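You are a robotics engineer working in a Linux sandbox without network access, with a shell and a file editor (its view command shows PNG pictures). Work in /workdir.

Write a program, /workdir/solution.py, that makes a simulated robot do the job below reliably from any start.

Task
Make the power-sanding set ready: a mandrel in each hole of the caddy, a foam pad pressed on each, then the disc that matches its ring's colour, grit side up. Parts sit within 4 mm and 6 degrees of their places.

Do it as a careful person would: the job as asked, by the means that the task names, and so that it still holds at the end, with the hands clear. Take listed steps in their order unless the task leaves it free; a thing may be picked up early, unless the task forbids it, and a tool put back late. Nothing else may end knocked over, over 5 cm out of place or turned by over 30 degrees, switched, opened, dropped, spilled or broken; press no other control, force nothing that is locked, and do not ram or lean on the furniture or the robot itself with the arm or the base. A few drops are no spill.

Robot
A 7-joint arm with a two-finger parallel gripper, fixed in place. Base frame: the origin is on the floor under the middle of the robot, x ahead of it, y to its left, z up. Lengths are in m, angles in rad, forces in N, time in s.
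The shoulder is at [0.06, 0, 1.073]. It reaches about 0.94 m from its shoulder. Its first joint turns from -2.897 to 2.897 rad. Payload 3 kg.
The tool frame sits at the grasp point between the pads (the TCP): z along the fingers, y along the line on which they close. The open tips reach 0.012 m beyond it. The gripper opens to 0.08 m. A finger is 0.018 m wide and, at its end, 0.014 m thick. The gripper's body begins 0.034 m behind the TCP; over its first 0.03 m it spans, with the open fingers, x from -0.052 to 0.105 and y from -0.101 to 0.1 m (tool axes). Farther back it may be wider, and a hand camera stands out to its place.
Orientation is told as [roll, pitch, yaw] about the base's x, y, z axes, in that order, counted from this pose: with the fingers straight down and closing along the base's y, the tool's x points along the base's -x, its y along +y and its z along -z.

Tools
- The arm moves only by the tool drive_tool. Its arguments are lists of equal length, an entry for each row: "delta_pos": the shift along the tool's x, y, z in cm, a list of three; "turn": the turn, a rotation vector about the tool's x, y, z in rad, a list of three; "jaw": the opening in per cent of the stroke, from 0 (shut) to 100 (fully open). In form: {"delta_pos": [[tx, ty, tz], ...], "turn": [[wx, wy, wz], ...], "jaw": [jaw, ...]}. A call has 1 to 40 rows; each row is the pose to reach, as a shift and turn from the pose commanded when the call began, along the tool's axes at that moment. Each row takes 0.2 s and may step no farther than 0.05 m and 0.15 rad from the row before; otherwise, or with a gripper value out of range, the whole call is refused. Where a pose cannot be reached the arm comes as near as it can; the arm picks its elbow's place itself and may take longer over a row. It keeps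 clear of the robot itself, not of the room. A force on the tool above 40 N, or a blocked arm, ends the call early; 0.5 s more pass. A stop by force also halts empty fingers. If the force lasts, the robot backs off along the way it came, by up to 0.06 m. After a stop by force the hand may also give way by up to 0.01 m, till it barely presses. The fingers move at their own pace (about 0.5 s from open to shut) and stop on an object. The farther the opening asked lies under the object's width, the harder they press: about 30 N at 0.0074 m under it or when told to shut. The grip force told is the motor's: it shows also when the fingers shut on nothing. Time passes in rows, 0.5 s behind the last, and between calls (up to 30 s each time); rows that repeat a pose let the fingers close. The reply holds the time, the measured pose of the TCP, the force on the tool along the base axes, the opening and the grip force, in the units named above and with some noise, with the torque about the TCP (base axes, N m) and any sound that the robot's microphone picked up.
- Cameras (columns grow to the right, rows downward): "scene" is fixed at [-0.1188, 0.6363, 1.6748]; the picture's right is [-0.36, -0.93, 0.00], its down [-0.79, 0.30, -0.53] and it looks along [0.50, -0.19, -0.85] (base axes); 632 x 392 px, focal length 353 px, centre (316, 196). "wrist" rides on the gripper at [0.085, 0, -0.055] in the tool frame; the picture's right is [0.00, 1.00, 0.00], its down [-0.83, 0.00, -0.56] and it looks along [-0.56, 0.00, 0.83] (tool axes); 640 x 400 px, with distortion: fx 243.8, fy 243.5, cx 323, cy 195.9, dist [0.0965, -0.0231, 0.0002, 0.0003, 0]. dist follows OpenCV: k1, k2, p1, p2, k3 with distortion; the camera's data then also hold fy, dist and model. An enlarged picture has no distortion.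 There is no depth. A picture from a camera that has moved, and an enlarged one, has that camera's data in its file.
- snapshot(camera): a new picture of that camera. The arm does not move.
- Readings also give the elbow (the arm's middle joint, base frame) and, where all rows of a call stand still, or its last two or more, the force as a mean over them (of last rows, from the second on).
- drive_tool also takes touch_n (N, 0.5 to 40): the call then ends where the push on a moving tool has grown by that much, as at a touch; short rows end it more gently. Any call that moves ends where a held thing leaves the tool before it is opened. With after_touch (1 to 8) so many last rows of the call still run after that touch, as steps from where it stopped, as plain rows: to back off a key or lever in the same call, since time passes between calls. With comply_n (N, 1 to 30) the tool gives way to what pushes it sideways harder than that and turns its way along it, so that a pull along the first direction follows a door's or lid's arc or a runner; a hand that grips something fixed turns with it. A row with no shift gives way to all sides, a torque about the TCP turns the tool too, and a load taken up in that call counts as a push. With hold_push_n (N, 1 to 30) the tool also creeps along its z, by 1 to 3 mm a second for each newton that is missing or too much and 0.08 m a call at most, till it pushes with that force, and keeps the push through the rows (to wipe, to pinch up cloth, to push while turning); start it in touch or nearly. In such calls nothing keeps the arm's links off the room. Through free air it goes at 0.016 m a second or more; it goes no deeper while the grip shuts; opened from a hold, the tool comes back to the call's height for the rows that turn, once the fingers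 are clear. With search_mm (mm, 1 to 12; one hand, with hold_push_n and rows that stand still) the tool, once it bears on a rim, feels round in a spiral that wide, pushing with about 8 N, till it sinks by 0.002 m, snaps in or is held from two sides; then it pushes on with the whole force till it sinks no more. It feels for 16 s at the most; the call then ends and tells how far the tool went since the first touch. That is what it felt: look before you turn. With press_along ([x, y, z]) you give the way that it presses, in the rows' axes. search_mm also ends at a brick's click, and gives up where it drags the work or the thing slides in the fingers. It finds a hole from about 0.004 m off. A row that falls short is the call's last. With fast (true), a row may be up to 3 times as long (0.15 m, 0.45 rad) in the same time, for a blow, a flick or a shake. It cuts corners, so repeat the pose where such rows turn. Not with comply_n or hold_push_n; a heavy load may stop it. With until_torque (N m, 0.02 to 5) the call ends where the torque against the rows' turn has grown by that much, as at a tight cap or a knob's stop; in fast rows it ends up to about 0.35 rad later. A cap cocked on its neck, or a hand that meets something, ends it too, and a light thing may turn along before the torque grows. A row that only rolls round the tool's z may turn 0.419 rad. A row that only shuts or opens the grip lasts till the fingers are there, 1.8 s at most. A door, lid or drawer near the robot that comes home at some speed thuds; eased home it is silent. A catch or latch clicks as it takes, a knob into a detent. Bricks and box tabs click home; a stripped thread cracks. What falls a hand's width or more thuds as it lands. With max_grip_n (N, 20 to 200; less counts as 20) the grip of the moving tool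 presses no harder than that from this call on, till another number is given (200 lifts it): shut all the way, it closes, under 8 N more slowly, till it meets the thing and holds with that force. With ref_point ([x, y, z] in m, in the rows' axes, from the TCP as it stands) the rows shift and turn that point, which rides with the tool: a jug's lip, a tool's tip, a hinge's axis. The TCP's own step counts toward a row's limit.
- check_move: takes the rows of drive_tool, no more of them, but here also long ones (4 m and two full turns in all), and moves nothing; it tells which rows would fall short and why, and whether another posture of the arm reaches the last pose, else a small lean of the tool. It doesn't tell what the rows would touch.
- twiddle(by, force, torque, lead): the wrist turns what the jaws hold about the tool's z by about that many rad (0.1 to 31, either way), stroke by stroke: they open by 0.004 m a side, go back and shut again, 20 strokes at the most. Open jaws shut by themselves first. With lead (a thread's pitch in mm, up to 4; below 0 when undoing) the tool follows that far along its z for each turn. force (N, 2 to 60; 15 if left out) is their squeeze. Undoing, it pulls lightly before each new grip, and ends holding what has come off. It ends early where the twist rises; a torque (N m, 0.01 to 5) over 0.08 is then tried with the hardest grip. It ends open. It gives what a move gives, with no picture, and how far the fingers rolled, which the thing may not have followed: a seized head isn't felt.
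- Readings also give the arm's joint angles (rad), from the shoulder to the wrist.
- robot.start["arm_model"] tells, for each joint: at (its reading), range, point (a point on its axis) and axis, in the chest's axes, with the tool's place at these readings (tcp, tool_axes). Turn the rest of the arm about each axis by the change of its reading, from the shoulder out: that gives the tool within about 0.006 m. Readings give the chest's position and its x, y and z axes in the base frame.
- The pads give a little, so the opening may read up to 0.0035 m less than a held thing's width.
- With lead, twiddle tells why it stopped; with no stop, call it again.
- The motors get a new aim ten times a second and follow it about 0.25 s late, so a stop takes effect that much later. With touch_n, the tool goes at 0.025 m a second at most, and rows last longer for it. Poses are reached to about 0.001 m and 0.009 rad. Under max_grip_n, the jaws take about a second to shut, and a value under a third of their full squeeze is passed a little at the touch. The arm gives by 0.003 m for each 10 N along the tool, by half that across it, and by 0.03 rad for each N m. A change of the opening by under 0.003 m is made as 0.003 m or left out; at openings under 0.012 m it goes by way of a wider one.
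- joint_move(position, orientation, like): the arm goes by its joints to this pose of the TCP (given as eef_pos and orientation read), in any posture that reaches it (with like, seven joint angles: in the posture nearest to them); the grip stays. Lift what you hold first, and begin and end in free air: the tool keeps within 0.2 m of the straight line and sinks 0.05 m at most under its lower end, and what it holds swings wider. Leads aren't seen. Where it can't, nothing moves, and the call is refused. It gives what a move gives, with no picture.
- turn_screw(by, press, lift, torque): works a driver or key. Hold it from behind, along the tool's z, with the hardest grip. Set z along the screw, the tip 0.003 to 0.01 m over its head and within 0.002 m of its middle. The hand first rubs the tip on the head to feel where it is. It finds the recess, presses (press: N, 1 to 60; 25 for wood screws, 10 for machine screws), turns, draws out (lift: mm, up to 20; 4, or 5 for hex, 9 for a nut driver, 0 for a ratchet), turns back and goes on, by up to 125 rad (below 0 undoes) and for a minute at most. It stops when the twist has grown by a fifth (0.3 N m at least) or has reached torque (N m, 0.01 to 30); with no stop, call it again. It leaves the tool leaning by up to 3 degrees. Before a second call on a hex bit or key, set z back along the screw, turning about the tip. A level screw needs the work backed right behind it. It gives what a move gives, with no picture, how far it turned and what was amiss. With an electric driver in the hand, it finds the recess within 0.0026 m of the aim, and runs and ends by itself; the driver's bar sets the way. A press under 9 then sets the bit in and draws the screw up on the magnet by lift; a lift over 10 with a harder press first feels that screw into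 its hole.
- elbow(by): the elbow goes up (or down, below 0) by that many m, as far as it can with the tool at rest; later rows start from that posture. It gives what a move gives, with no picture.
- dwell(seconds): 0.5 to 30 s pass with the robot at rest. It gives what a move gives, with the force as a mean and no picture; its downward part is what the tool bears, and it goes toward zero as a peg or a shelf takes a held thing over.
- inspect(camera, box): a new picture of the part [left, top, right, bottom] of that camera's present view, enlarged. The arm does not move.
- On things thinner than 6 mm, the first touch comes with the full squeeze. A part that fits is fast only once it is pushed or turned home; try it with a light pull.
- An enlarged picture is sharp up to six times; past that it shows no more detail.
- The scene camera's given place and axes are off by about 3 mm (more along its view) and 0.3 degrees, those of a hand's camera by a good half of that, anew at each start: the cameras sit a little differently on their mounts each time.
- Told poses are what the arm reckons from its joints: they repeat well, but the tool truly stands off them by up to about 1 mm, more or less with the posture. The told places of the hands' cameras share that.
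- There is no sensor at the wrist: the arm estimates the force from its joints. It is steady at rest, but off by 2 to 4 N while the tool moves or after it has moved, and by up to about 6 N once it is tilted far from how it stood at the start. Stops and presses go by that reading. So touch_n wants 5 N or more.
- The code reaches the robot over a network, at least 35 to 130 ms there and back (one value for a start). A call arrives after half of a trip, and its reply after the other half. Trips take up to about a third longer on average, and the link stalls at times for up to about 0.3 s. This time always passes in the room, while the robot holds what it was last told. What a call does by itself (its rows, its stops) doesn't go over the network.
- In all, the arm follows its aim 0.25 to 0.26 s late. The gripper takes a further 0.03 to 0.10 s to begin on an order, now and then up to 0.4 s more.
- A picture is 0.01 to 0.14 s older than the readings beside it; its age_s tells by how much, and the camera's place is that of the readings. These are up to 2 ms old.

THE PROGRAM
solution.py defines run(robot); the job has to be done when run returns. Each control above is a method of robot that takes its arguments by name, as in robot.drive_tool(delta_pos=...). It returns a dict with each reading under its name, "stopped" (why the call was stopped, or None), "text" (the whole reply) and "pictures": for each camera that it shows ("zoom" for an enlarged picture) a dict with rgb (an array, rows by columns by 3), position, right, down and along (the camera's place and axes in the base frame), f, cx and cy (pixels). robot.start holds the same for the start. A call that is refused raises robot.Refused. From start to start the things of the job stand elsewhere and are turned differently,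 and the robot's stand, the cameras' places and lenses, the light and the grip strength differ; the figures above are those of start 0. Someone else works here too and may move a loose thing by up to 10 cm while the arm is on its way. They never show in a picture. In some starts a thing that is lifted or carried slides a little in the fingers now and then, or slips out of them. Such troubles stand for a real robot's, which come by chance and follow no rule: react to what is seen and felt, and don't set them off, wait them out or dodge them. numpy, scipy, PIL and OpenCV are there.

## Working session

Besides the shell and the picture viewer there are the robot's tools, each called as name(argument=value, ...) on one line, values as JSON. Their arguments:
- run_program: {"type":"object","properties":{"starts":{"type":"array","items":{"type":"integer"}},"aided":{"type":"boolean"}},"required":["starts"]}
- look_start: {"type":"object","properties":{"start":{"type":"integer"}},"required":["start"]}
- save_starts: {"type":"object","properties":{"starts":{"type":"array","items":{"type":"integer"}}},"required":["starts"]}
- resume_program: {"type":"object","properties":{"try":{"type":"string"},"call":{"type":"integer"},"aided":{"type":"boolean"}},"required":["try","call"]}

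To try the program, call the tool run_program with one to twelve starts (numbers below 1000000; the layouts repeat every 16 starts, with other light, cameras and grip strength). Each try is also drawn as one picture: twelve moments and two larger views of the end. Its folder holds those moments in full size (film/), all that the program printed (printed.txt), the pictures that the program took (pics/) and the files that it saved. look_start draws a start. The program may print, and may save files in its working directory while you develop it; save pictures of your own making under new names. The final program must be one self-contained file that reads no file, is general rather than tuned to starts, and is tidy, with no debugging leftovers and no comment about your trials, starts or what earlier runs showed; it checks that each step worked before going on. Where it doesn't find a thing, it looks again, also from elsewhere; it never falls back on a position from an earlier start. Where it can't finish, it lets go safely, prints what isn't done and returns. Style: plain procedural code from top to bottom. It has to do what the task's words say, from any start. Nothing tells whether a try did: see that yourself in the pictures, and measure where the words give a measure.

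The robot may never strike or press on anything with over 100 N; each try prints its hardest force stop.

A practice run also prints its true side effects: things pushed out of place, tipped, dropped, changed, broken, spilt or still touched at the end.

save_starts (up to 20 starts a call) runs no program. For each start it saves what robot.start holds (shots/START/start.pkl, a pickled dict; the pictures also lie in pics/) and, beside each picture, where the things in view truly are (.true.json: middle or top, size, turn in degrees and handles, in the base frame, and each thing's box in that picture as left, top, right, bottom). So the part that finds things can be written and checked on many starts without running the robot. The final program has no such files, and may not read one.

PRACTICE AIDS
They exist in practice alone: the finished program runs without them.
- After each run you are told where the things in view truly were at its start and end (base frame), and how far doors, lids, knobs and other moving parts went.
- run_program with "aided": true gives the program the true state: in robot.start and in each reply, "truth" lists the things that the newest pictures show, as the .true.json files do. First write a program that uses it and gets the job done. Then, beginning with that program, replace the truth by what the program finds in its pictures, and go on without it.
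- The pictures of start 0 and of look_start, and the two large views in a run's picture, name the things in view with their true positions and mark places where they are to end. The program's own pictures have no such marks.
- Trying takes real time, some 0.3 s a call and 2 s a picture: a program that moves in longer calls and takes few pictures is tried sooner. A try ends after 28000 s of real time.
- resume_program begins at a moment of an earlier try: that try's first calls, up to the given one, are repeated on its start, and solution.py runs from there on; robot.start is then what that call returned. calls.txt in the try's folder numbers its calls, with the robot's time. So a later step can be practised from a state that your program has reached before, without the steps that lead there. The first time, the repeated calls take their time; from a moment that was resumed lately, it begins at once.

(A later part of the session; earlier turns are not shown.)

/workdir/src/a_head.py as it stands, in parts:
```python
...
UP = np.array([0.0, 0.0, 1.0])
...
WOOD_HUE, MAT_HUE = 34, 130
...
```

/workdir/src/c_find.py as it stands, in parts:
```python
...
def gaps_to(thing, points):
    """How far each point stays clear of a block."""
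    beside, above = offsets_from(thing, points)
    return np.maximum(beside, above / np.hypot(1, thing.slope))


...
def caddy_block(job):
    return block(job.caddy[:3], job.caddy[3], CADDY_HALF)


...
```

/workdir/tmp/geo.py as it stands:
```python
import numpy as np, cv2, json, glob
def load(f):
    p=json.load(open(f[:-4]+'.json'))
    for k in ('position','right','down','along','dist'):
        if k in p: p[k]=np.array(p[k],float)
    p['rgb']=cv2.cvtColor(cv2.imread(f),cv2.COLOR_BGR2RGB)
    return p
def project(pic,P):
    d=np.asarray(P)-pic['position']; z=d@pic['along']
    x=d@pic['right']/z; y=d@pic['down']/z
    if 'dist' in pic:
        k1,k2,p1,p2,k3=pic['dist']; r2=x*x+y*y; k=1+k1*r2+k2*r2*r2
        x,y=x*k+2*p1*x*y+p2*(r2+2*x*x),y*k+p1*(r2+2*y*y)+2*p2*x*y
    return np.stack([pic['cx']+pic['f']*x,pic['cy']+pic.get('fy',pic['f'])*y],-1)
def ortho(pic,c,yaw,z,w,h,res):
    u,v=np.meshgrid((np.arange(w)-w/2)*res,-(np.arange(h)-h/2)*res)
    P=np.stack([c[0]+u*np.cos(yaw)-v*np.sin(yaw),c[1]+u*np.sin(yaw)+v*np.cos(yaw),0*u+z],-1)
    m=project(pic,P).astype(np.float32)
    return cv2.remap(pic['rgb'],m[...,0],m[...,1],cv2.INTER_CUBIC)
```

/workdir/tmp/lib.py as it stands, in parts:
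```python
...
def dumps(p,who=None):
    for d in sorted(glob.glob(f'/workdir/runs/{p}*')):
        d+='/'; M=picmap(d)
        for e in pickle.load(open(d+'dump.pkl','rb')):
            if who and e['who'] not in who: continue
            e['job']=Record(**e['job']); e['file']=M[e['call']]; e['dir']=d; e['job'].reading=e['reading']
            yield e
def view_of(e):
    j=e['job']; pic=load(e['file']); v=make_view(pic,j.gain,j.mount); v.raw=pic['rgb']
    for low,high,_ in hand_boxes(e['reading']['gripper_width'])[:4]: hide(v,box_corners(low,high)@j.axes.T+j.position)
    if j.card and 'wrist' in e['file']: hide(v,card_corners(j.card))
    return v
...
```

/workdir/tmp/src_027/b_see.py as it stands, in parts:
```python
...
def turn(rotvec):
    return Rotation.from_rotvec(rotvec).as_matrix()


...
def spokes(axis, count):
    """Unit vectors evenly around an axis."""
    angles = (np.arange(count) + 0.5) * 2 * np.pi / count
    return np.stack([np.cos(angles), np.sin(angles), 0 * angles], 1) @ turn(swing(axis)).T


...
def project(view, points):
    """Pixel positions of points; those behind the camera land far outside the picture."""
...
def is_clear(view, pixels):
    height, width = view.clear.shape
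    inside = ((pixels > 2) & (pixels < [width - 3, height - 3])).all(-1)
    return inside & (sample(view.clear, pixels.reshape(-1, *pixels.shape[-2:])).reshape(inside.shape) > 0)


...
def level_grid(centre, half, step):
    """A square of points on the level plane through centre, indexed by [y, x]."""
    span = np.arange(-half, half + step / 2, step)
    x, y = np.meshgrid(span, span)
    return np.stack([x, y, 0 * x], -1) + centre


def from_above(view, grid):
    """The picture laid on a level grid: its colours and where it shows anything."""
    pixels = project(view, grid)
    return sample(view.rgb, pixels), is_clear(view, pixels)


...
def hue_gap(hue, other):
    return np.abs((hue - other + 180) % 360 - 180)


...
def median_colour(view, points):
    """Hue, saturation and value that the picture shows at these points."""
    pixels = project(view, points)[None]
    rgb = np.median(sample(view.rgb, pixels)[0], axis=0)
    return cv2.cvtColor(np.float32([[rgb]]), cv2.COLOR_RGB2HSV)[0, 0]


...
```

View /workdir/tmp/a.png

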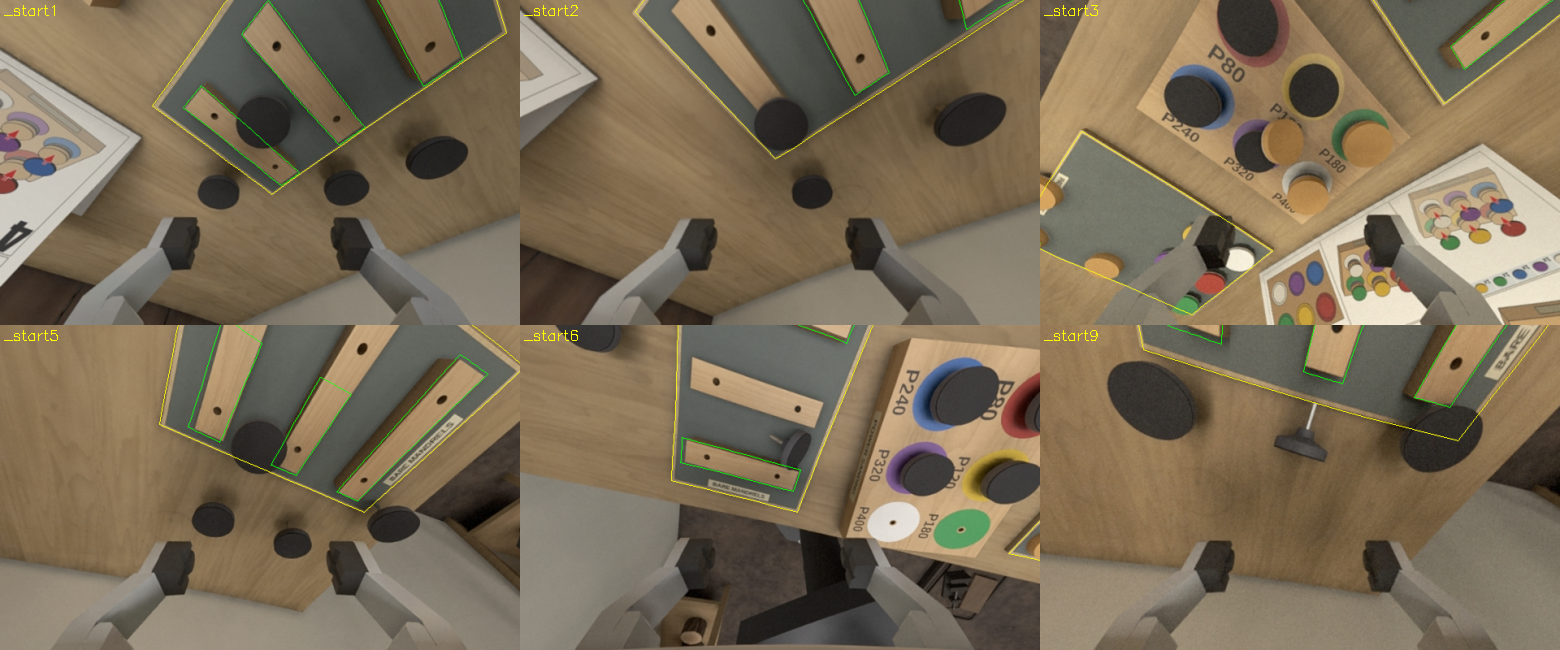

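```bash
cd /workdir/tmp && cat > t15.py <<'EOF'
from lib import *
S=[]
for dd in sorted(glob.glob('/workdir/runs/0[23][0-9]_*')):
    if not os.path.exists(dd+'/dump.pkl'): continue
    try: job=Record(**pickle.load(open(dd+'/dump.pkl','rb'))[-1]['job'])
    except Exception: continue
    if not hasattr(job,'trays'): continue
    T=[b for b in job.trays if b.centre[2]<.76]; R=[b for b in job.trays if b.centre[2]>.76 and b.half.max()>.066]
    if len(T)!=2: print(dd,'trays',[np.int32(b.half*2e3) for b in T]); continue
    t=min(T,key=lambda b:b.half.prod()); yaw=t.yaw+(np.pi/2 if t.half[1]>t.half[0] else 0); S.append([*sorted(t.half*2e3),*sorted(max(T,key=lambda b:b.half.prod()).half*2e3)])
    if len(R)==3:
        o=np.array(sorted([((b.centre-t.centre)@turn(yaw*UP))[:2].tolist() for b in R]))*1e3
        if o[1,0]<0: o=-o[::-1]
        print(dd[-12:],o.ravel().round(0))
print(np.percentile(S,[0,10,50,90,100],axis=0))
EOF
python3 t15.py | tail -22; python3 -c "
import json,glob
for f in sorted(glob.glob('/workdir/runs/009*/truth.json'))[:2]:
    for t in json.load(open(f))['things']:
        if t['name'] not in ('foam pad','abrasive disc','sanding mandrel'): print({k:t[k] for k in t if k in('name','size','centre','yaw')})"
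```

```text
s/024_start3 [-80.   3.   5.   2.  91.   1.]
026_start109 [-80.   1.   5.  -0.  89.  -0.]
026_start113 [-81.   0.   4.   0.  89.   1.]
026_start120 [-80.   2.   4.   1.  89.   1.]
027_start113 [-81.   0.   4.   0.  89.   1.]
027_start120 [-80.   1.   5.   1.  90.   1.]
030_start120 [-80.   1.   5.   2.  90.   1.]
/030_start13 [-81.   2.   4.   1.  89.   1.]
s/030_start8 [-80.   2.   4.   2.  90.   2.]
s/034_start1 [-81.   1.   4.   2.  89.   2.]
s/034_start3 [-80.   2.   5.   1.  90.  -0.]
s/034_start9 [-78.  -2.   6.   1.  92.   0.]
[[186.07 275.17 245.47 313.  ]
 [186.07 275.17 245.47 315.47]
 [188.17 277.29 247.59 316.59]
 [188.93 278.68 249.13 317.59]
 [189.33 279.83 250.   317.81]]
{'name': 'mandrel caddy', 'centre': [0.341, 0.383, 0.758], 'size': [0.25, 0.19, 0.036], 'yaw': -57.0}
{'name': 'mandrel caddy', 'centre': [0.354, 0.405, 0.758], 'size': [0.25, 0.19, 0.036], 'yaw': -54.0}
{'name': 'bare mandrels board', 'centre': [0.167, 0.596, 0.756], 'size': [0.19, 0.28, 0.033], 'yaw': -45.0}
{'name': 'sanding set leaflet', 'centre': [0.545, 0.628, 0.873], 'size': [0.42, 0.193, 0.265], 'yaw': -44.0}
{'name': 'pads and discs board', 'centre': [0.572, 0.199, 0.749], 'size': [0.25, 0.32, 0.018], 'yaw': -47.0}
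```

```bash
cd /workdir/tmp && cat > t16.py <<'EOF'
from lib import *
rows=[]
for dd in sorted(glob.glob('/workdir/runs/03[04]_*'))+sorted(glob.glob('/workdir/runs/026_*')):
    E=[e for e in dumps(os.path.basename(dd)) if e['dir']==dd+'/']
    k=[i for i,e in enumerate(E) if e['who']=='fit_one'][0]; job=E[k]['job']
    W=[]
    for e in E[k-5:k]:
        view=view_of(e); around = level_grid(np.array([*view.eye[:2], job.table]), 0.5, 0.01)
        rgb, usable = from_above(view, around)
        hsv = cv2.cvtColor(rgb, cv2.COLOR_RGB2HSV)[usable & (gaps_to(caddy_block(job), around) > 0.02)]
        W.append(np.median(hsv[(hue_gap(hsv[:, 0], WOOD_HUE) < 12) & (hsv[:, 1] > 0.2) & (hsv[:, 1] < 0.5) & (hsv[:, 2] > 0.2)],0))
    W=np.median(W,0); P=[];C=[];Wh=[]
    for e in E[k:]:
        if e['who'] not in('fit_one','reach_for'): continue
        view=view_of(e)
        for t in e['truth']:
            c=np.array(t['centre']); 
            if t['name']=='foam pad' and t['tilt']<20 and c[2]<.77:
                pts=c+.006*UP+.012*spokes(UP,12)
                if is_clear(view,project(view,pts)[None]).all(): P.append(median_colour(view,pts)[1])
        pts=job.caddy[:3]+np.array([[x,0,0] for x in np.linspace(-.11,.11,21)])@turn(job.caddy[3]*UP).T
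        if is_clear(view,project(view,pts)[None]).all() and not any(e['job'].stacks): C.append(median_colour(view,pts)[1])
    print(dd[-12:],'table %.2f'%W[1],'pad/table',np.percentile(P,[3,10,50,90])/W[1],'caddy/table',np.percentile(C,[50,100])/W[1] if C else '')
EOF
python3 t16.py
```

```text
030_start120 table 0.38 pad/table [1.45 1.47 1.55 1.6 ] caddy/table 
/030_start13 table 0.39 pad/table [1.45 1.46 1.51 1.56] caddy/table 
030_start207 table 0.37 pad/table [1.47 1.48 1.55 1.6 ] caddy/table [0.92 0.92]
s/030_start8 table 0.38 pad/table [1.44 1.48 1.54 1.59] caddy/table 
s/034_start1 table 0.39 pad/table [1.45 1.47 1.52 1.59] caddy/table 
s/034_start2 table 0.39 pad/table [1.45 1.46 1.51 1.55] caddy/table 
s/034_start3 table 0.39 pad/table [1.44 1.45 1.5  1.56] caddy/table [1.01 1.01]
s/034_start5 table 0.38 pad/table [1.45 1.48 1.54 1.57] caddy/table [0.99 0.99]
s/034_start6 table 0.38 pad/table [1.49 1.5  1.53 1.59] caddy/table 
s/034_start9 table 0.39 pad/table [1.45 1.46 1.52 1.57] caddy/table 
026_start102 table 0.37 pad/table [1.43 1.47 1.51 1.55] caddy/table 
026_start109 table 0.39 pad/table [1.45 1.47 1.53 1.56] caddy/table 
026_start110 table 0.38 pad/table [1.46 1.48 1.52 1.58] caddy/table 
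026_start111 table 0.38 pad/table [1.47 1.47 1.53 1.57] caddy/table 
026_start113 table 0.39 pad/table [1.44 1.45 1.52 1.58] caddy/table 
026_start120 table 0.38 pad/table [1.44 1.46 1.54 1.61] caddy/table [0.96 0.96]
s/026_start4 table 0.38 pad/table [1.46 1.47 1.55 1.59] caddy/table 
s/026_start5 table 0.39 pad/table [1.46 1.5  1.54 1.61] caddy/table 
```

```bash
cd /workdir; ls; wc -l src/*; cat src/a_head.py src/b_see.py
```

```text
build.sh
pics
runs
shots
solution.py
src
start0
tmp
   64 src/a_head.py
  376 src/b_see.py
  202 src/c_find.py
  288 src/d_move.py
  552 src/e_job.py
  120 src/z_dev.py
 1602 total
"""Makes the power-sanding set ready: six mandrels, then six foam pads, then six discs.

Every part is found in the pictures, measured by fitting its rims to the edges in a close look,
measured again in the hand, and checked once more where it was put.
"""
from functools import lru_cache
from types import SimpleNamespace as Record

import cv2
import numpy as np
from scipy.ndimage import maximum_filter1d
from scipy.optimize import linear_sum_assignment
from scipy.spatial.transform import Rotation

UP = np.array([0.0, 0.0, 1.0])

# The parts, in the order in which they go on: the radius and the depth under the top face of each circular edge.
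PROFILE = {
    "mandrel": [(0.025, 0.0), (0.025, 0.0014), (0.025, 0.0096), (0.0094, 0.016), (0.0081, 0.023), (0.003, 0.023), (0.003, 0.0465)],
    "pad": [(0.025, 0.0), (0.025, 0.011), (0.0246, 0.012)],
    "disc": [(0.026, 0.0), (0.026, 0.0038), (0.026, 0.005)],
}
KINDS = list(PROFILE)
THICKNESS = {"mandrel": 0.0096, "pad": 0.012, "disc": 0.005}
RISE = {"mandrel": 0.023, "pad": 0.012, "disc": 0.005}
SHANK = 0.024
HUES = {"red": 3, "yellow": 46, "green": 135, "blue": 215, "purple": 275}
COLOURS = [*HUES, "white"]
KIND_OF = {"black": "mandrel", "orange": "pad", **{colour: "disc" for colour in COLOURS}}
REST_HEIGHT = {"mandrel": 0.047, "pad": 0.012, "disc": 0.02}

# The caddy, about the middle of its six holes, and the things around it.
HOLES = np.array([[x, y, 0.0] for y in (0.046, -0.046) for x in (-0.08, 0.0, 0.08)])
RING_RADIUS = 0.034
CADDY_HALF = (0.125, 0.103)
CADDY_HEIGHT = 0.036
TRAY_HEIGHT = 0.009
RACK_HEIGHT = 0.033
CARD_WIDTH, CARD_HEIGHT, CARD_LEAN = 0.42, 0.275, 0.14
WOOD_HUE, MAT_HUE = 34, 130
CELL, SEARCH_STEP = 0.003, 0.002

# Overviews: the direction from the caddy's, the distance from the shoulder and the hand's lean.
STATIONS = [((0.0, 0.6, -0.3), (0.55, 0.6, -0.22), (0.5, 0.54, -0.55), (-0.5, 0.54, -0.55), (-0.55, 0.6, -0.22)),
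            ((0.0, 0.54, -0.55), (0.35, 0.7, -0.1), (0.85, 0.58, -0.4), (-0.35, 0.7, -0.1), (-0.85, 0.58, -0.4))]

# The robot.
SHOULDER = np.array([0.06, 0.0, 1.073])
DOWN = np.diag([-1.0, 1.0, -1.0])
REACH = (0.28, 0.716)
WRIST_MIDDLE, WRIST_RANGE = 0.87, 2.5
STROKE = 0.08
FINGER_END, FINGER_HALF = 0.012, 0.009
MARGIN = 0.012

# How the parts are handled: jaw openings, leans of the hand, and the push that makes a part fast.
OPEN, RELEASE = 0.068, 0.058
GRIP = {"mandrel": 0.032, "pad": 0.035, "disc": 0.046}
GRIP_DEPTH = {"mandrel": 0.003, "pad": 0.006, "disc": 0.0065}
LEANS = np.radians([0, -10, 10, -18, 18, -26, 26, -33, 33, -39, 39, -45, 45, -52])
STEEP_LEANS = np.radians([54, -60, 63, -70, 72, -80, 81, 90])
PRESS = 15


# ---------------------------------------------------------------- geometry

def unit(v):
    return v / np.linalg.norm(v, axis=-1, keepdims=True)


def turn(rotvec):
    return Rotation.from_rotvec(rotvec).as_matrix()


def heading(angle):
    return np.array([np.cos(angle), np.sin(angle), 0.0])


def azimuth(point):
    """The direction in which a point lies from the shoulder."""
    return np.arctan2(point[1] - SHOULDER[1], point[0] - SHOULDER[0])


def angle_between(a, b):
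    return float(np.arccos(np.clip(a @ b, -1, 1)))


def swing(axis):
    """The rotation vector of the shortest turn that takes the vertical to this axis."""
    side = np.cross(UP, axis)
    size = np.linalg.norm(side)
    return angle_between(UP, axis) * (side / size if size > 1e-9 else heading(0))


def spokes(axis, count):
    """Unit vectors evenly around an axis."""
    angles = (np.arange(count) + 0.5) * 2 * np.pi / count
    return np.stack([np.cos(angles), np.sin(angles), 0 * angles], 1) @ turn(swing(axis)).T


AROUND = spokes(UP, 72)


def box_corners(low, high):
    return np.array([[x, y, z] for x in (low[0], high[0]) for y in (low[1], high[1]) for z in (low[2], high[2])])


def part_at(kind, middle, axis):
    """A part, given by the middle of its wide end and by its axis, which points out of its top face."""
    return Record(kind=kind, top=middle + THICKNESS[kind] / 2 * axis, axis=axis)


def middle_of(part):
    return part.top - THICKNESS[part.kind] / 2 * part.axis


def part_points(part):
    """Points on the edges of a part."""
    return np.vstack([part.top - depth * part.axis + radius * spokes(part.axis, 16) for radius, depth in PROFILE[part.kind]])


# ---------------------------------------------------------------- pictures

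def camera_axes(picture):
    return np.array([picture["right"], picture["down"], picture["along"]], float)


def make_view(picture, gain=1.0, mount=np.zeros(6)):
    """A picture with its colours balanced and its camera's place corrected."""
    axes = camera_axes(picture)
    rgb = cv2.GaussianBlur(picture["rgb"].astype(np.float32), (0, 0), 0.9) * np.float32(gain) / 255
    mix = np.float32([[1 / 3, 1 / 3, 1 / 3], [1.3, -1.3, 0], [0.6, 0.6, -1.2]])
    return Record(eye=np.array(picture["position"]) + mount[:3] @ axes, axes=turn(mount[3:]) @ axes,
                  focal=np.array([picture["f"], picture.get("fy", picture["f"])]),
                  centre=np.array([picture["cx"], picture["cy"]]) - 0.5,
                  dist=picture.get("dist", np.zeros(5)), rgb=rgb, tones=rgb @ mix.T,
                  clear=np.ones(rgb.shape[:2], np.uint8))


def project(view, points):
    """Pixel positions of points; those behind the camera land far outside the picture."""
    local = (points - view.eye) @ view.axes.T
    flat = local[..., :2] / np.maximum(local[..., 2:], 0.005)
    r2 = np.minimum((flat ** 2).sum(-1, keepdims=True), 3.0)
    k1, k2, _, _, k3 = view.dist
    return view.centre + view.focal * flat * (1 + r2 * (k1 + r2 * (k2 + r2 * k3)))


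def sample(image, pixels):
    """The image's values at a 2-d array of pixel positions, zero outside it."""
    return cv2.remap(image, np.float32(pixels), None, cv2.INTER_LINEAR)


def is_clear(view, pixels):
    height, width = view.clear.shape
    inside = ((pixels > 2) & (pixels < [width - 3, height - 3])).all(-1)
    return inside & (sample(view.clear, pixels.reshape(-1, *pixels.shape[-2:])).reshape(inside.shape) > 0)


def hide(view, points):
    """Marks the outline of these points as showing nothing of interest."""
    pixels = np.clip(project(view, points), -5000, 5000)
    cv2.fillConvexPoly(view.clear, cv2.convexHull(np.int32(pixels.round())), 0)


def level_grid(centre, half, step):
    """A square of points on the level plane through centre, indexed by [y, x]."""
    span = np.arange(-half, half + step / 2, step)
    x, y = np.meshgrid(span, span)
    return np.stack([x, y, 0 * x], -1) + centre


def from_above(view, grid):
    """The picture laid on a level grid: its colours and where it shows anything."""
    pixels = project(view, grid)
    return sample(view.rgb, pixels), is_clear(view, pixels)


def at_height(view, point, height):
    """Where the line of sight to a point meets a level plane."""
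    return view.eye + (point - view.eye) * (height - view.eye[2]) / (point[2] - view.eye[2])


def disk(radius):
    return cv2.getStructuringElement(cv2.MORPH_ELLIPSE, (2 * int(radius) + 1,) * 2)


def tidy(mask, operation, radius):
    return cv2.morphologyEx(np.uint8(mask), operation, disk(radius)) > 0


def hue_gap(hue, other):
    return np.abs((hue - other + 180) % 360 - 180)


def has_colour(rgb, colour):
    """Which pixels may show a part of this colour, in light or in shade."""
    hue, saturation, value = cv2.split(cv2.cvtColor(np.float32(rgb), cv2.COLOR_RGB2HSV))
    if colour == "black":
        return (value < 0.15) | ((saturation < 0.24) & (value < 0.42))
    if colour == "white":
        return (saturation < 0.24) & (value > 0.28)
    return (hue_gap(hue, HUES.get(colour, WOOD_HUE)) < 25) & (saturation > (0.42 if colour == "orange" else 0.24))


def median_colour(view, points):
    """Hue, saturation and value that the picture shows at these points."""
    pixels = project(view, points)[None]
    rgb = np.median(sample(view.rgb, pixels)[0], axis=0)
    return cv2.cvtColor(np.float32([[rgb]]), cv2.COLOR_RGB2HSV)[0, 0]


# ---------------------------------------------------------------- fitting models to edges

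def nearest_edges(view, pixels, normals, reach):
    """For each pixel, the distance along its normal to the best edge within reach, and its contrast."""
    steps = np.arange(-int(reach) - 3, int(reach) + 4)
    across = normals[:, ::-1] * [1, -1]
    lines = pixels[:, None] + steps[None, :, None] * normals[:, None]
    profile = sum(sample(view.tones, lines + side * across[:, None]) for side in (-1.5, 0, 1.5)) / 3
    slope = np.linalg.norm(profile[:, 2:] - profile[:, :-2], axis=2)
    before, here, after = slope[:, :-2], slope[:, 1:-1], slope[:, 2:]
    contrast = here / (profile[:, 2:-2, 0] + 0.08) * ((here >= before) & (here > after))
    contrast *= is_clear(view, lines[:, 2:-2])
    steps = steps[2:-2]
    best = np.argmax(contrast / (contrast + 0.2) * np.exp(-0.7 * (steps / reach) ** 2), axis=1)
    rows = np.arange(len(best))
    bend = np.minimum(before - 2 * here + after, -1e-9)[rows, best]
    return steps[best] + np.clip(0.5 * (before - after)[rows, best] / bend, -1, 1), contrast[rows, best]


def fit_edges(views, model, start, spread, reaches):
    """Moves a model's parameters until its edges lie on those of the pictures.

    model(parameters, view) gives points on its edges, their directions and their weights (0 if hidden).
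    spread is how far each parameter is expected from start; reaches are the search widths in metres.
    Returns the parameters and the share of the edges that was found.
    """
    values, spread = np.array(start, float), np.array(spread, float)
    share = 0.0
    for reach in reaches:
        slopes, gaps, trust, scales, found, total = [], [], [], [], 0.0, 0.0
        for view in views:
            points, directions, weights = model(values, view)
            pixels = project(view, points)
            use = (weights > 0) & is_clear(view, pixels[None])[0]
            if use.sum() < 8:
                continue
            pixels = pixels[use]
            normals = unit(project(view, (points + 1e-4 * directions)[use]) - pixels)[:, ::-1] * [1, -1]
            size = view.focal[0] / max(np.median((points[use] - view.eye) @ view.axes[2]), 0.02)
            width = max(reach * size, 2.0)
            gap, contrast = nearest_edges(view, pixels, normals, width)
            shifted = [project(view, model(values + step, view)[0][use]) for step in np.diag(spread * 1e-3)]
            slopes.append(np.stack([((s - pixels) * normals).sum(1) * 1e3 for s in shifted], 1))
            sure = np.clip((contrast - 0.02) / 0.04, 0, 1)
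            gaps.append(gap)
            trust.append(weights[use] * sure)
            scales.append(np.full(len(gap), 0.2 + width / 5))
            found += (weights[use] * sure * np.clip(2 - np.abs(gap) / max(0.8, 0.0002 * size), 0, 1)).sum()
            total += weights[use].sum()
        if not slopes:
            return values, 0.0
        slopes, gaps, trust, scales = map(np.concatenate, (slopes, gaps, trust, scales))
        share = found / max(total, 30)
        step = np.zeros(len(values))
        for looseness in (3, 1.5, 1, 1):
            weights = trust / (1 + ((gaps - slopes @ step) / (scales * looseness)) ** 2) ** 2 / (2 * scales) ** 2
            step = np.linalg.solve(slopes.T @ (weights[:, None] * slopes) + np.eye(len(values)),
                                   slopes.T @ (weights * gaps) - (values - start) / spread)
        values = values + step * spread
    return values, share


@lru_cache
def flanks(kind):
    """Radius and depth of points along the steep stretches of a part's profile, two millimetres apart."""
    profile = np.array(PROFILE[kind])
    return np.vstack([np.linspace(upper, lower, int((lower - upper)[1] / 0.002) + 2)[1:-1]
                      for upper, lower in zip(profile, profile[1:]) if (lower - upper)[1] > abs(lower - upper)[0]])


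def part_edges(kind, eye):
    """An upright part's edges about its middle, as seen from eye: its outline counts most."""
    half = THICKNESS[kind] / 2
    profile = np.array([(0.0, 0.0), *PROFILE[kind], (0.0, PROFILE[kind][-1][1])])
    radius, depth = profile[1:-1].T[..., None]
    circles = radius[..., None] * AROUND + (half - depth)[..., None] * UP
    outward, upward = ((eye - circles) * AROUND).sum(2), (eye - circles)[..., 2]
    out, down = np.diff(profile, axis=0).T[..., None]
    facing = np.int32(down[:-1] * outward + out[:-1] * upward > 0) + (down[1:] * outward + out[1:] * upward > 0)
    facing[(facing == 1) & (out[:-1] * down[1:] < down[:-1] * out[1:])] = 0

    toward = eye * [1, 1, 0] + 1e-9
    width, level = flanks(kind).T[..., None]
    cosine = np.minimum(width / np.linalg.norm(toward), 0.99)
    sine = np.sqrt(1 - cosine ** 2)
    lines = [width * (cosine * unit(toward) + sign * sine * np.cross(UP, unit(toward))) + (half - level) * UP for sign in (-1, 1)]

    points = np.vstack([*circles, *lines])
    directions = np.vstack([*[np.cross(UP, AROUND)] * len(circles), [UP] * 2 * len(width)])
    weights = np.append(np.choose(facing, [0.0, 1.0, 0.3]) * radius / radius[0], [sine * (1 - unit(eye)[2] ** 2)] * 2)
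    under = -half - points[:, 2]
    crossing = points + (eye - points) * (under / np.maximum(eye[2] - points[:, 2], 1e-6))[:, None]
    weights[(under > 0.001) & (np.linalg.norm(crossing[:, :2], axis=1) < radius[0] + 0.001)] = 0
    return points, directions, weights


def fit_part(views, part, reach=0.006, spread=(0.01, 0.01, 0.01, 0.1, 0.1), across=heading(0), width=None):
    """Fits a part's pose to the pictures.

    spread is how far it may be shifted along, and tilted about, its own axes, of which y lies along across.
    width is what a soft part is squeezed to, roughly along across.
    """
    ahead = unit(np.cross(across, part.axis) + 1e-6)
    frame = np.column_stack([ahead, np.cross(part.axis, ahead), part.axis])

    def pose(values):
        return middle_of(part) + frame @ values[:3], frame @ turn([*values[3:5], 0])

    def model(values, view):
        middle, shape = pose(values)
        if width:
            line = heading(np.pi / 2 + values[6])
            shape = shape @ (np.eye(3) + np.outer(line, line) * (values[5] / PROFILE[part.kind][0][0] / 2 - 1))
        points, directions, weights = part_edges(part.kind, np.linalg.solve(shape, view.eye - middle))
        return middle + points @ shape.T, directions @ shape.T, weights

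    start, spread = ([0] * 5 + [width, 0], [*spread, 0.0001, 0.1]) if width else ([0] * 5, spread)
    values, share = fit_edges(views, model, start, spread, [*np.geomspace(reach, 0.0005, 6), 0.0004, 0.0004])
    middle, axes = pose(values)
    return Record(**vars(part_at(part.kind, middle, axes[:, 2])), share=share)


def hole_places(pose):
    """The holes of a caddy whose pose is x, y, z and yaw."""
    return HOLES @ turn(pose[3] * UP).T + pose[:3]


def ring_edges(middles):
    points = np.vstack([middle + RING_RADIUS * AROUND for middle in middles])
    return points, np.tile(np.cross(UP, AROUND), (len(middles), 1)), np.ones(len(points))


def fit_caddy(views, pose, reach=0.012, height_spread=0.02):
    return fit_edges(views, lambda values, view: ring_edges(hole_places(values)), pose,
                     [0.02, 0.02, height_spread, 0.1], np.geomspace(reach, 0.0006, 8))


def fit_mount(views, pose):
    """Finds the caddy's pose together with how the hand's camera sits on its mount."""
    def model(values, view):
        points, directions, weights = ring_edges(hole_places(values))
        local = ((points - view.eye) @ view.axes.T - values[4:7]) @ turn(values[7:]).T
        return view.eye + local @ view.axes, directions, weights

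    values, share = fit_edges(views, model, [*pose, *np.zeros(6)], [0.02] * 3 + [0.1] + [0.002] * 3 + [0.003] * 3,
                              np.geomspace(0.008, 0.0005, 9))
    return values[:4], values[4:], share


def edge_field(view, grid):
    """How the edges run at the points of a grid: their doubled angle, as two images."""
    tones = sample(view.tones, project(view, grid))
    gx, gy = cv2.Sobel(tones, -1, 1, 0) / 8, cv2.Sobel(tones, -1, 0, 1) / 8
    power = (gx ** 2 + gy ** 2).sum(2) + (0.04 * (tones[..., 0] + 0.1)) ** 2
    return np.dstack([(gx ** 2 - gy ** 2).sum(2), 2 * (gx * gy).sum(2)]) / power[..., None]


@lru_cache
def templates(kind):
    """Axes all round, and for each the edge field of a part that is seen from straight above."""
    count, half, eye = 300, 22, 0.25 * UP
    levels = 1 - (2 * np.arange(count if kind == "mandrel" else count // 2 + 8) + 1) / count
    axes = [np.sqrt(1 - z ** 2) * heading(2.4 * index) + z * UP for index, z in enumerate(levels)]
    fields = []
    for axis in axes:
        frame = turn(swing(axis))
        points, directions, weights = part_edges(kind, eye @ frame)
        points, (dx, dy, _) = points @ frame.T, frame @ directions.T
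        column, row = np.int32(points[:, :2] * eye[2] / (eye[2] - points[:, 2:]) / SEARCH_STEP + half + 0.5).clip(0, 2 * half).T
        length = np.hypot(dx, dy) + 1e-9
        field = np.zeros((2 * half + 1, 2 * half + 1, 2), np.float32)
        np.add.at(field, (row, column), np.stack([dy ** 2 - dx ** 2, -2 * dx * dy], 1) * (weights / length)[:, None])
        fields.append(cv2.GaussianBlur(field, (0, 0), 0.6) / (weights @ length + 40))
    return np.array(axes), np.array(fields)


def search_part(view, colour, point, heights):
    """The likeliest poses, in any posture, of a part that shows near a point and lies between two heights."""
    kind = KIND_OF[colour]
    axes, fields = templates(kind)
    frame = turn(swing(unit(view.eye - point)))
    size, slack = fields.shape[1], 12
    offsets = level_grid(np.zeros(3), (size // 2 + slack) * SEARCH_STEP, SEARCH_STEP) @ frame.T
    far, near = (np.linalg.norm(at_height(view, point, min(height, view.eye[2] - 0.03)) - view.eye) for height in heights)
    guesses = []
    for distance in np.geomspace(near, far, int(np.log(far / near) / 0.08) + 2):
        grid = view.eye - distance * frame[:, 2] + offsets
        field = edge_field(view, grid) * is_clear(view, project(view, grid))[..., None]
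        windows = np.lib.stride_tricks.sliding_window_view(field, fields.shape[1:])
        scores = windows.reshape(-1, fields[0].size) @ fields.reshape(len(axes), -1).T
        inner = np.s_[size // 2:-(size // 2), size // 2:-(size // 2)]
        coloured = cv2.blur(np.float32(has_colour(from_above(view, grid)[0], colour)), (5, 5))
        scores *= np.clip(2 * coloured[inner], 0, 1).reshape(-1, 1)
        middles = grid[inner].reshape(-1, 3)
        guesses += [(scores[:, k].max(), middles[scores[:, k].argmax()], frame @ axes[k]) for k in np.argsort(-scores.max(0))[:12]]
    chosen = []
    for _, middle, axis in sorted(guesses, key=lambda guess: -guess[0]):
        if all(angle_between(axis, other.axis) > 0.25 or np.linalg.norm(middle - middle_of(other)) > 0.025 for other in chosen):
            chosen.append(part_at(kind, middle, axis))
    return chosen[:7]


def search_caddy(view, centre, half, heights):
    """Looks for the pattern of six rings on level planes. Returns the best pose and its share of edges."""
    step = 0.003
    offsets = level_grid(np.zeros(3), RING_RADIUS + 3 * step, step)
    ring = np.exp(-0.5 * ((np.linalg.norm(offsets, axis=2) - RING_RADIUS) / (0.7 * step)) ** 2)
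    double = 2 * np.arctan2(offsets[..., 1], offsets[..., 0])
    yaws = np.radians(np.arange(0, 180, 2))
    patterns = np.array([hole_places(np.array([0, 0, 0, yaw])) for yaw in yaws])
    guesses = []
    for height in heights:
        grid = level_grid(np.array([*centre[:2], height]), half, step)
        field = edge_field(view, grid)
        response = (cv2.filter2D(field[..., 0], -1, ring * np.cos(double))
                    + cv2.filter2D(field[..., 1], -1, ring * np.sin(double))) / np.float32(ring.sum())
        near = cv2.dilate(response, disk(1))
        peaks = np.flatnonzero(response == cv2.dilate(response, disk(8)))
        peaks = grid.reshape(-1, 3)[peaks[np.argsort(-response.flat[peaks])[:8]]]
        middles = (peaks[:, None, None] - patterns[None]).reshape(-1, 3)
        turns = np.broadcast_to(np.arange(len(yaws))[None, :, None], (len(peaks), len(yaws), 6)).ravel()
        scores = sample(near, (middles[:, None] + patterns[turns] - grid[0, 0])[..., :2] / step).mean(1)
        best = np.argmax(scores)
        guesses.append((scores[best], [*middles[best], yaws[turns[best]]]))
    fits = [fit_caddy([view], pose, 0.008) for _, pose in sorted(guesses, reverse=True)[:3]]
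    return max(fits, key=lambda fit: fit[1])
```

```bash
cd /workdir; cat src/c_find.py
```

```text
# ---------------------------------------------------------------- finding things

def block(centre, yaw=0.0, half=(0.0, 0.0), radius=0.0, slope=0.0):
    """Something that stands on the table: a rounded rectangle about centre, which lies in its top."""
    return Record(centre=np.array(centre), yaw=yaw, half=np.array(half), radius=radius, slope=slope)


def block_around(cells, grid):
    """The smallest rectangular block that holds these cells of a grid."""
    centre, size, angle = cv2.minAreaRect(np.float32(grid[cells][:, :2]))
    return block([*centre, grid[0, 0, 2]], np.radians(angle), np.array(size) / 2)


def offsets_from(thing, points):
    """How far each point lies beside a block, and how far above it."""
    local = (points - thing.centre) @ turn(thing.yaw * UP)
    x, y = np.abs(local[..., 0]) - thing.half[0], np.abs(local[..., 1]) - thing.half[1]
    beside = np.hypot(np.maximum(x, 0), np.maximum(y, 0)) + np.minimum(np.maximum(x, y), 0) - thing.radius
    return beside, local[..., 2] - thing.slope * local[..., 1]


def gaps_to(thing, points):
    """How far each point stays clear of a block."""
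    beside, above = offsets_from(thing, points)
    return np.maximum(beside, above / np.hypot(1, thing.slope))


def blobs(mask, least):
    """The connected pieces of a mask that have at least so many cells."""
    count, labels, stats, _ = cv2.connectedComponentsWithStats(np.uint8(mask))
    return [labels == label for label in range(1, count) if stats[label, cv2.CC_STAT_AREA] >= least]


def colour_masks(job, view, grid):
    """Sorts the cells of a level grid by the colour that the view shows there, judged against the table's."""
    rgb, seen = from_above(view, grid)
    hue, saturation, value = cv2.split(cv2.cvtColor(rgb, cv2.COLOR_RGB2HSV))
    around = level_grid(np.array([*view.eye[:2], job.table]), 0.5, 0.01)
    rgb, usable = from_above(view, around)
    hsv = cv2.cvtColor(rgb, cv2.COLOR_RGB2HSV)[usable & (gaps_to(caddy_block(job), around) > 0.02)]
    wooden = hsv[(hue_gap(hsv[:, 0], WOOD_HUE) < 12) & (hsv[:, 1] > 0.2) & (hsv[:, 1] < 0.5) & (hsv[:, 2] > 0.2)]
    wood = np.median(wooden, axis=0) if len(wooden) > 20 else (WOOD_HUE, 0.4, 0.5)
    light = value / wood[2]
    masks = {name: (hue_gap(hue, middle) < 18) & (saturation > 0.3) & (light > 0.5) for name, middle in HUES.items()}
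    masks["yellow"] &= (hue > wood[0] + 7) & (saturation > 0.5)
    masks["white"] = (saturation < 0.14) & (light > 1.15)
    masks["pale"] = (saturation < 0.16) & (light > 0.9)
    masks["black"] = (saturation < 0.18) & (light < 0.42)
    masks["dim"] = (saturation < 0.1) & (light < 0.6)
    masks["orange"] = (hue_gap(hue, wood[0]) < 7) & (saturation > wood[1] + 0.1) & (light > 0.6)
    masks["wood"] = (hue_gap(hue, wood[0]) < 12) & (saturation > 0.2) & (light > 0.8)
    masks["mat"] = (hue_gap(hue, MAT_HUE) < 70) & (saturation > 0.03) & (saturation < 0.3) & (np.abs(light - 0.65) < 0.3)
    return {name: mask & seen for name, mask in masks.items()}


def caddy_block(job):
    return block(job.caddy[:3], job.caddy[3], CADDY_HALF)


def read_rings(views, pose):
    """The colours of the caddy's rings, and the white balance that the white one gives."""
    circles = hole_places(pose)[:, None] + 0.6 * RING_RADIUS * spokes(UP, 24)
    samples = np.hstack([sample(view.rgb, project(view, circles)) for view in views])
    shown = np.hstack([is_clear(view, project(view, circles)) for view in views])
    rgb = np.array([np.median(ring[seen] if seen.any() else ring, axis=0) for ring, seen in zip(samples, shown)])
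    white = rgb[np.argmax(rgb.min(1))]
    gain = white.mean() / white
    hue, saturation, _ = cv2.cvtColor(np.float32([rgb * gain]), cv2.COLOR_RGB2HSV)[0].T
    costs = [hue_gap(hue, middle) + 90 * (saturation < 0.15) for middle in HUES.values()] + [200 * saturation]
    _, order = linear_sum_assignment(np.transpose(costs))
    return [COLOURS[index] for index in order], gain


def vote(job, views, height, colour, rivals):
    """A level grid round the caddy, and the cells that more views show in this colour than in a rival one."""
    grid = level_grid(np.array([*job.caddy[:2], job.table + height]), 0.7, CELL)
    masks = [colour_masks(job, view, grid) for view in views]
    return grid, sum(np.int32(mask[colour]) - sum(mask[rival] for rival in rivals) for mask in masks) > 0


def find_card(job, views):
    """The instruction card, found by its lower edge, as a sloping block; None if it doesn't show."""
    grid, paper = vote(job, views, 0.0, "pale", ["wood"])
    paper = np.float32(tidy(paper, cv2.MORPH_CLOSE, 2))
    offsets = level_grid(np.zeros(3), 80 * CELL, CELL)
    ahead = azimuth(job.caddy)
    best = (0.5, None, None)
    for yaw in ahead + np.radians(np.arange(-75, 75, 1.5)):
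        along, back = np.abs(offsets @ heading(yaw - np.pi / 2)), offsets @ heading(yaw)
        inside = (along < CARD_WIDTH / 2) & (back >= 0) & (back < 0.01)
        outside = (along < CARD_WIDTH / 2 + 0.02) & (np.abs(back) < 0.01) & ~inside
        scores = cv2.filter2D(paper, -1, inside / inside.sum() - 1.5 * outside / outside.sum())
        if scores.max() > best[0]:
            best = (scores.max(), yaw, grid.reshape(-1, 3)[np.argmax(scores)])
    _, yaw, foot = best
    if foot is None:
        return None
    middle = foot + (CARD_LEAN * heading(yaw) + CARD_HEIGHT * UP) / 2
    return block(middle, yaw - np.pi / 2, [CARD_WIDTH / 2 + 0.005, CARD_LEAN / 2], 0.0, CARD_HEIGHT / CARD_LEAN)


def card_corners(card):
    corners = box_corners([*-card.half, 0], [*card.half, 0])
    corners[:, 2] = card.slope * corners[:, 1]
    return corners @ turn(card.yaw * UP).T + card.centre


def find_trays(job, views):
    """Blocks for the trays and for the wooden racks in them."""
    grid, mat = vote(job, views, TRAY_HEIGHT, "mat", ["wood"])
    mat = tidy(tidy(mat, cv2.MORPH_OPEN, 2), cv2.MORPH_CLOSE, 0.035 / CELL)
    trays = [block_around(cells, grid) for cells in blobs(mat, 0.015 / CELL ** 2)]
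    trays = [tray for tray in trays if tray.half.max() < 0.22]
    grid, wood = vote(job, views, RACK_HEIGHT, "wood", ["mat"])
    racks = []
    for tray in trays:
        inside = gaps_to(tray, grid - UP) < -0.008
        bars = [block_around(cells, grid) for cells in blobs(tidy(wood & inside, cv2.MORPH_OPEN, 3), 0.0012 / CELL ** 2)]
        racks += [bar for bar in bars if bar.half.min() < 0.021 and bar.half.max() > 1.5 * bar.half.min()]
        tray.half += 0.005
    return trays + racks


def find_table(job, views):
    """The outline of the table's top, as far as the views show it."""
    grid, wood = vote(job, views, 0.0, "wood", ["black"])
    wood = tidy(tidy(wood, cv2.MORPH_OPEN, 3), cv2.MORPH_CLOSE, 0.03 / CELL)
    return cv2.convexHull(np.float32(grid[max(blobs(wood, 1), key=np.sum)][:, :2]))


def inside_table(job, point):
    """How far a point lies within the table's outline."""
    return cv2.pointPolygonTest(job.outline, (float(point[0]), float(point[1])), True)


def face_colour(view, part):
    """The colour of the face that a part turns to the camera."""
    hue, saturation, value = median_colour(view, middle_of(part) + 0.016 * spokes(part.axis, 24))
    if saturation < 0.24 or value < 0.15:
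        return "black" if value < (0.28 if part.kind == "disc" else 0.42) else "white"
    return min([*HUES.items(), ("orange", WOOD_HUE)], key=lambda colour: hue_gap(hue, colour[1]))[0]


def fit_resting(job, views, part):
    """Fits a part, and marks the fit down if it sinks into the table, floats, or doesn't show the part's colour."""
    fit, view = fit_part(views, part), views[-1]
    points, doubt = part_points(fit), 0.025 * np.linalg.norm(view.eye - fit.top)
    itself = [other for other in job.loose if other.kind == part.kind and np.linalg.norm(other.top - part.top) < 0.03]
    afloat = min(gaps_to(thing, points).min() for thing in obstacles(job, itself)) - 0.012
    sunk = job.table - points[:, 2].min()
    face = middle_of(fit) + np.linspace(0.004, 0.022, 4)[:, None, None] * spokes(fit.axis, 16)
    filled = has_colour(sample(view.rgb, project(view, face)), part.colour).mean()
    fit.colour, fit.share = part.colour, fit.share - 15 * max(sunk - doubt, afloat - doubt, 0) - max(0.7 - filled, 0)
    fit.trust = fit.share - np.linalg.norm(view.eye - fit.top)
    return fit


def measure_part(job, views, part):
    """Fits a part from where it is believed to be, and searches all postures if that fits badly."""
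    def fit_from(middle, axis):
        return fit_resting(job, views, Record(**vars(part_at(part.kind, middle, axis)), colour=part.colour))

    best = fit_resting(job, views, part)
    if best.share < 0.85:
        guesses = search_part(views[-1], part.colour, middle_of(part), job.table + np.array([0.003, 0.085]))
        found = max((fit_from(middle_of(guess), guess.axis) for guess in guesses), key=lambda fit: fit.share)
        middle, sight = middle_of(found), unit(views[-1].eye - middle_of(found))
        mirrored = found.axis - 2 * (found.axis @ sight) * sight
        for fit in (fit_from(at_height(views[-1], middle, job.table + REST_HEIGHT[part.kind]), UP), fit_from(middle, UP),
                    found, fit_from(middle, mirrored if part.kind == "mandrel" else -mirrored)):
            if fit.share > best.share + 0.04:
                best = fit
    return best


def spot_parts(job, view, centre, half):
    """The parts that a view shows within a square about centre."""
    step = 0.002
    grid = level_grid(np.array([*centre[:2], job.table + 0.025]), half, step)
    masks = colour_masks(job, view, grid)
    parts = []
    for colour, kind in [*KIND_OF.items(), ("dim", "mandrel")]:
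        mask = tidy(masks[colour], cv2.MORPH_CLOSE, 1)
        depth = cv2.GaussianBlur(cv2.distanceTransform(np.uint8(mask), cv2.DIST_L2, 5) * step, (0, 0), 1.5)
        peaks = (depth == cv2.dilate(depth, disk(10))) & (depth > (0.008 if kind == "mandrel" else 0.011)) & (depth < 0.04)
        for point in grid[peaks]:
            hole = job.rings.index(colour) if kind == "disc" else None
            if (inside_table(job, point) < -0.03
                    or any(np.linalg.norm(at_height(view, middle_of(other), point[2]) - point) < 0.025 for other in parts)
                    or (kind == "disc" and len(job.stacks[hole]) < 2
                        and np.linalg.norm(at_height(view, point, job.caddy[2]) - hole_places(job.caddy)[hole]) < RING_RADIUS)):
                continue
            part = part_at(kind, at_height(view, point, job.table + REST_HEIGHT[kind]), UP)
            part.colour = "black" if colour == "dim" else colour
            part = (fit_resting if colour == "dim" else measure_part)(job, [view], part)
            if (part.share > (0.75 if colour == "dim" else 0.6) and face_colour(view, part) == part.colour
                    and inside_table(job, middle_of(part)) > 0 and middle_of(part)[2] - job.table < 0.11
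                    and all(np.linalg.norm(middle_of(part) - middle_of(other)) > 0.02 for other in parts)):
                parts.append(part)
    return parts
```

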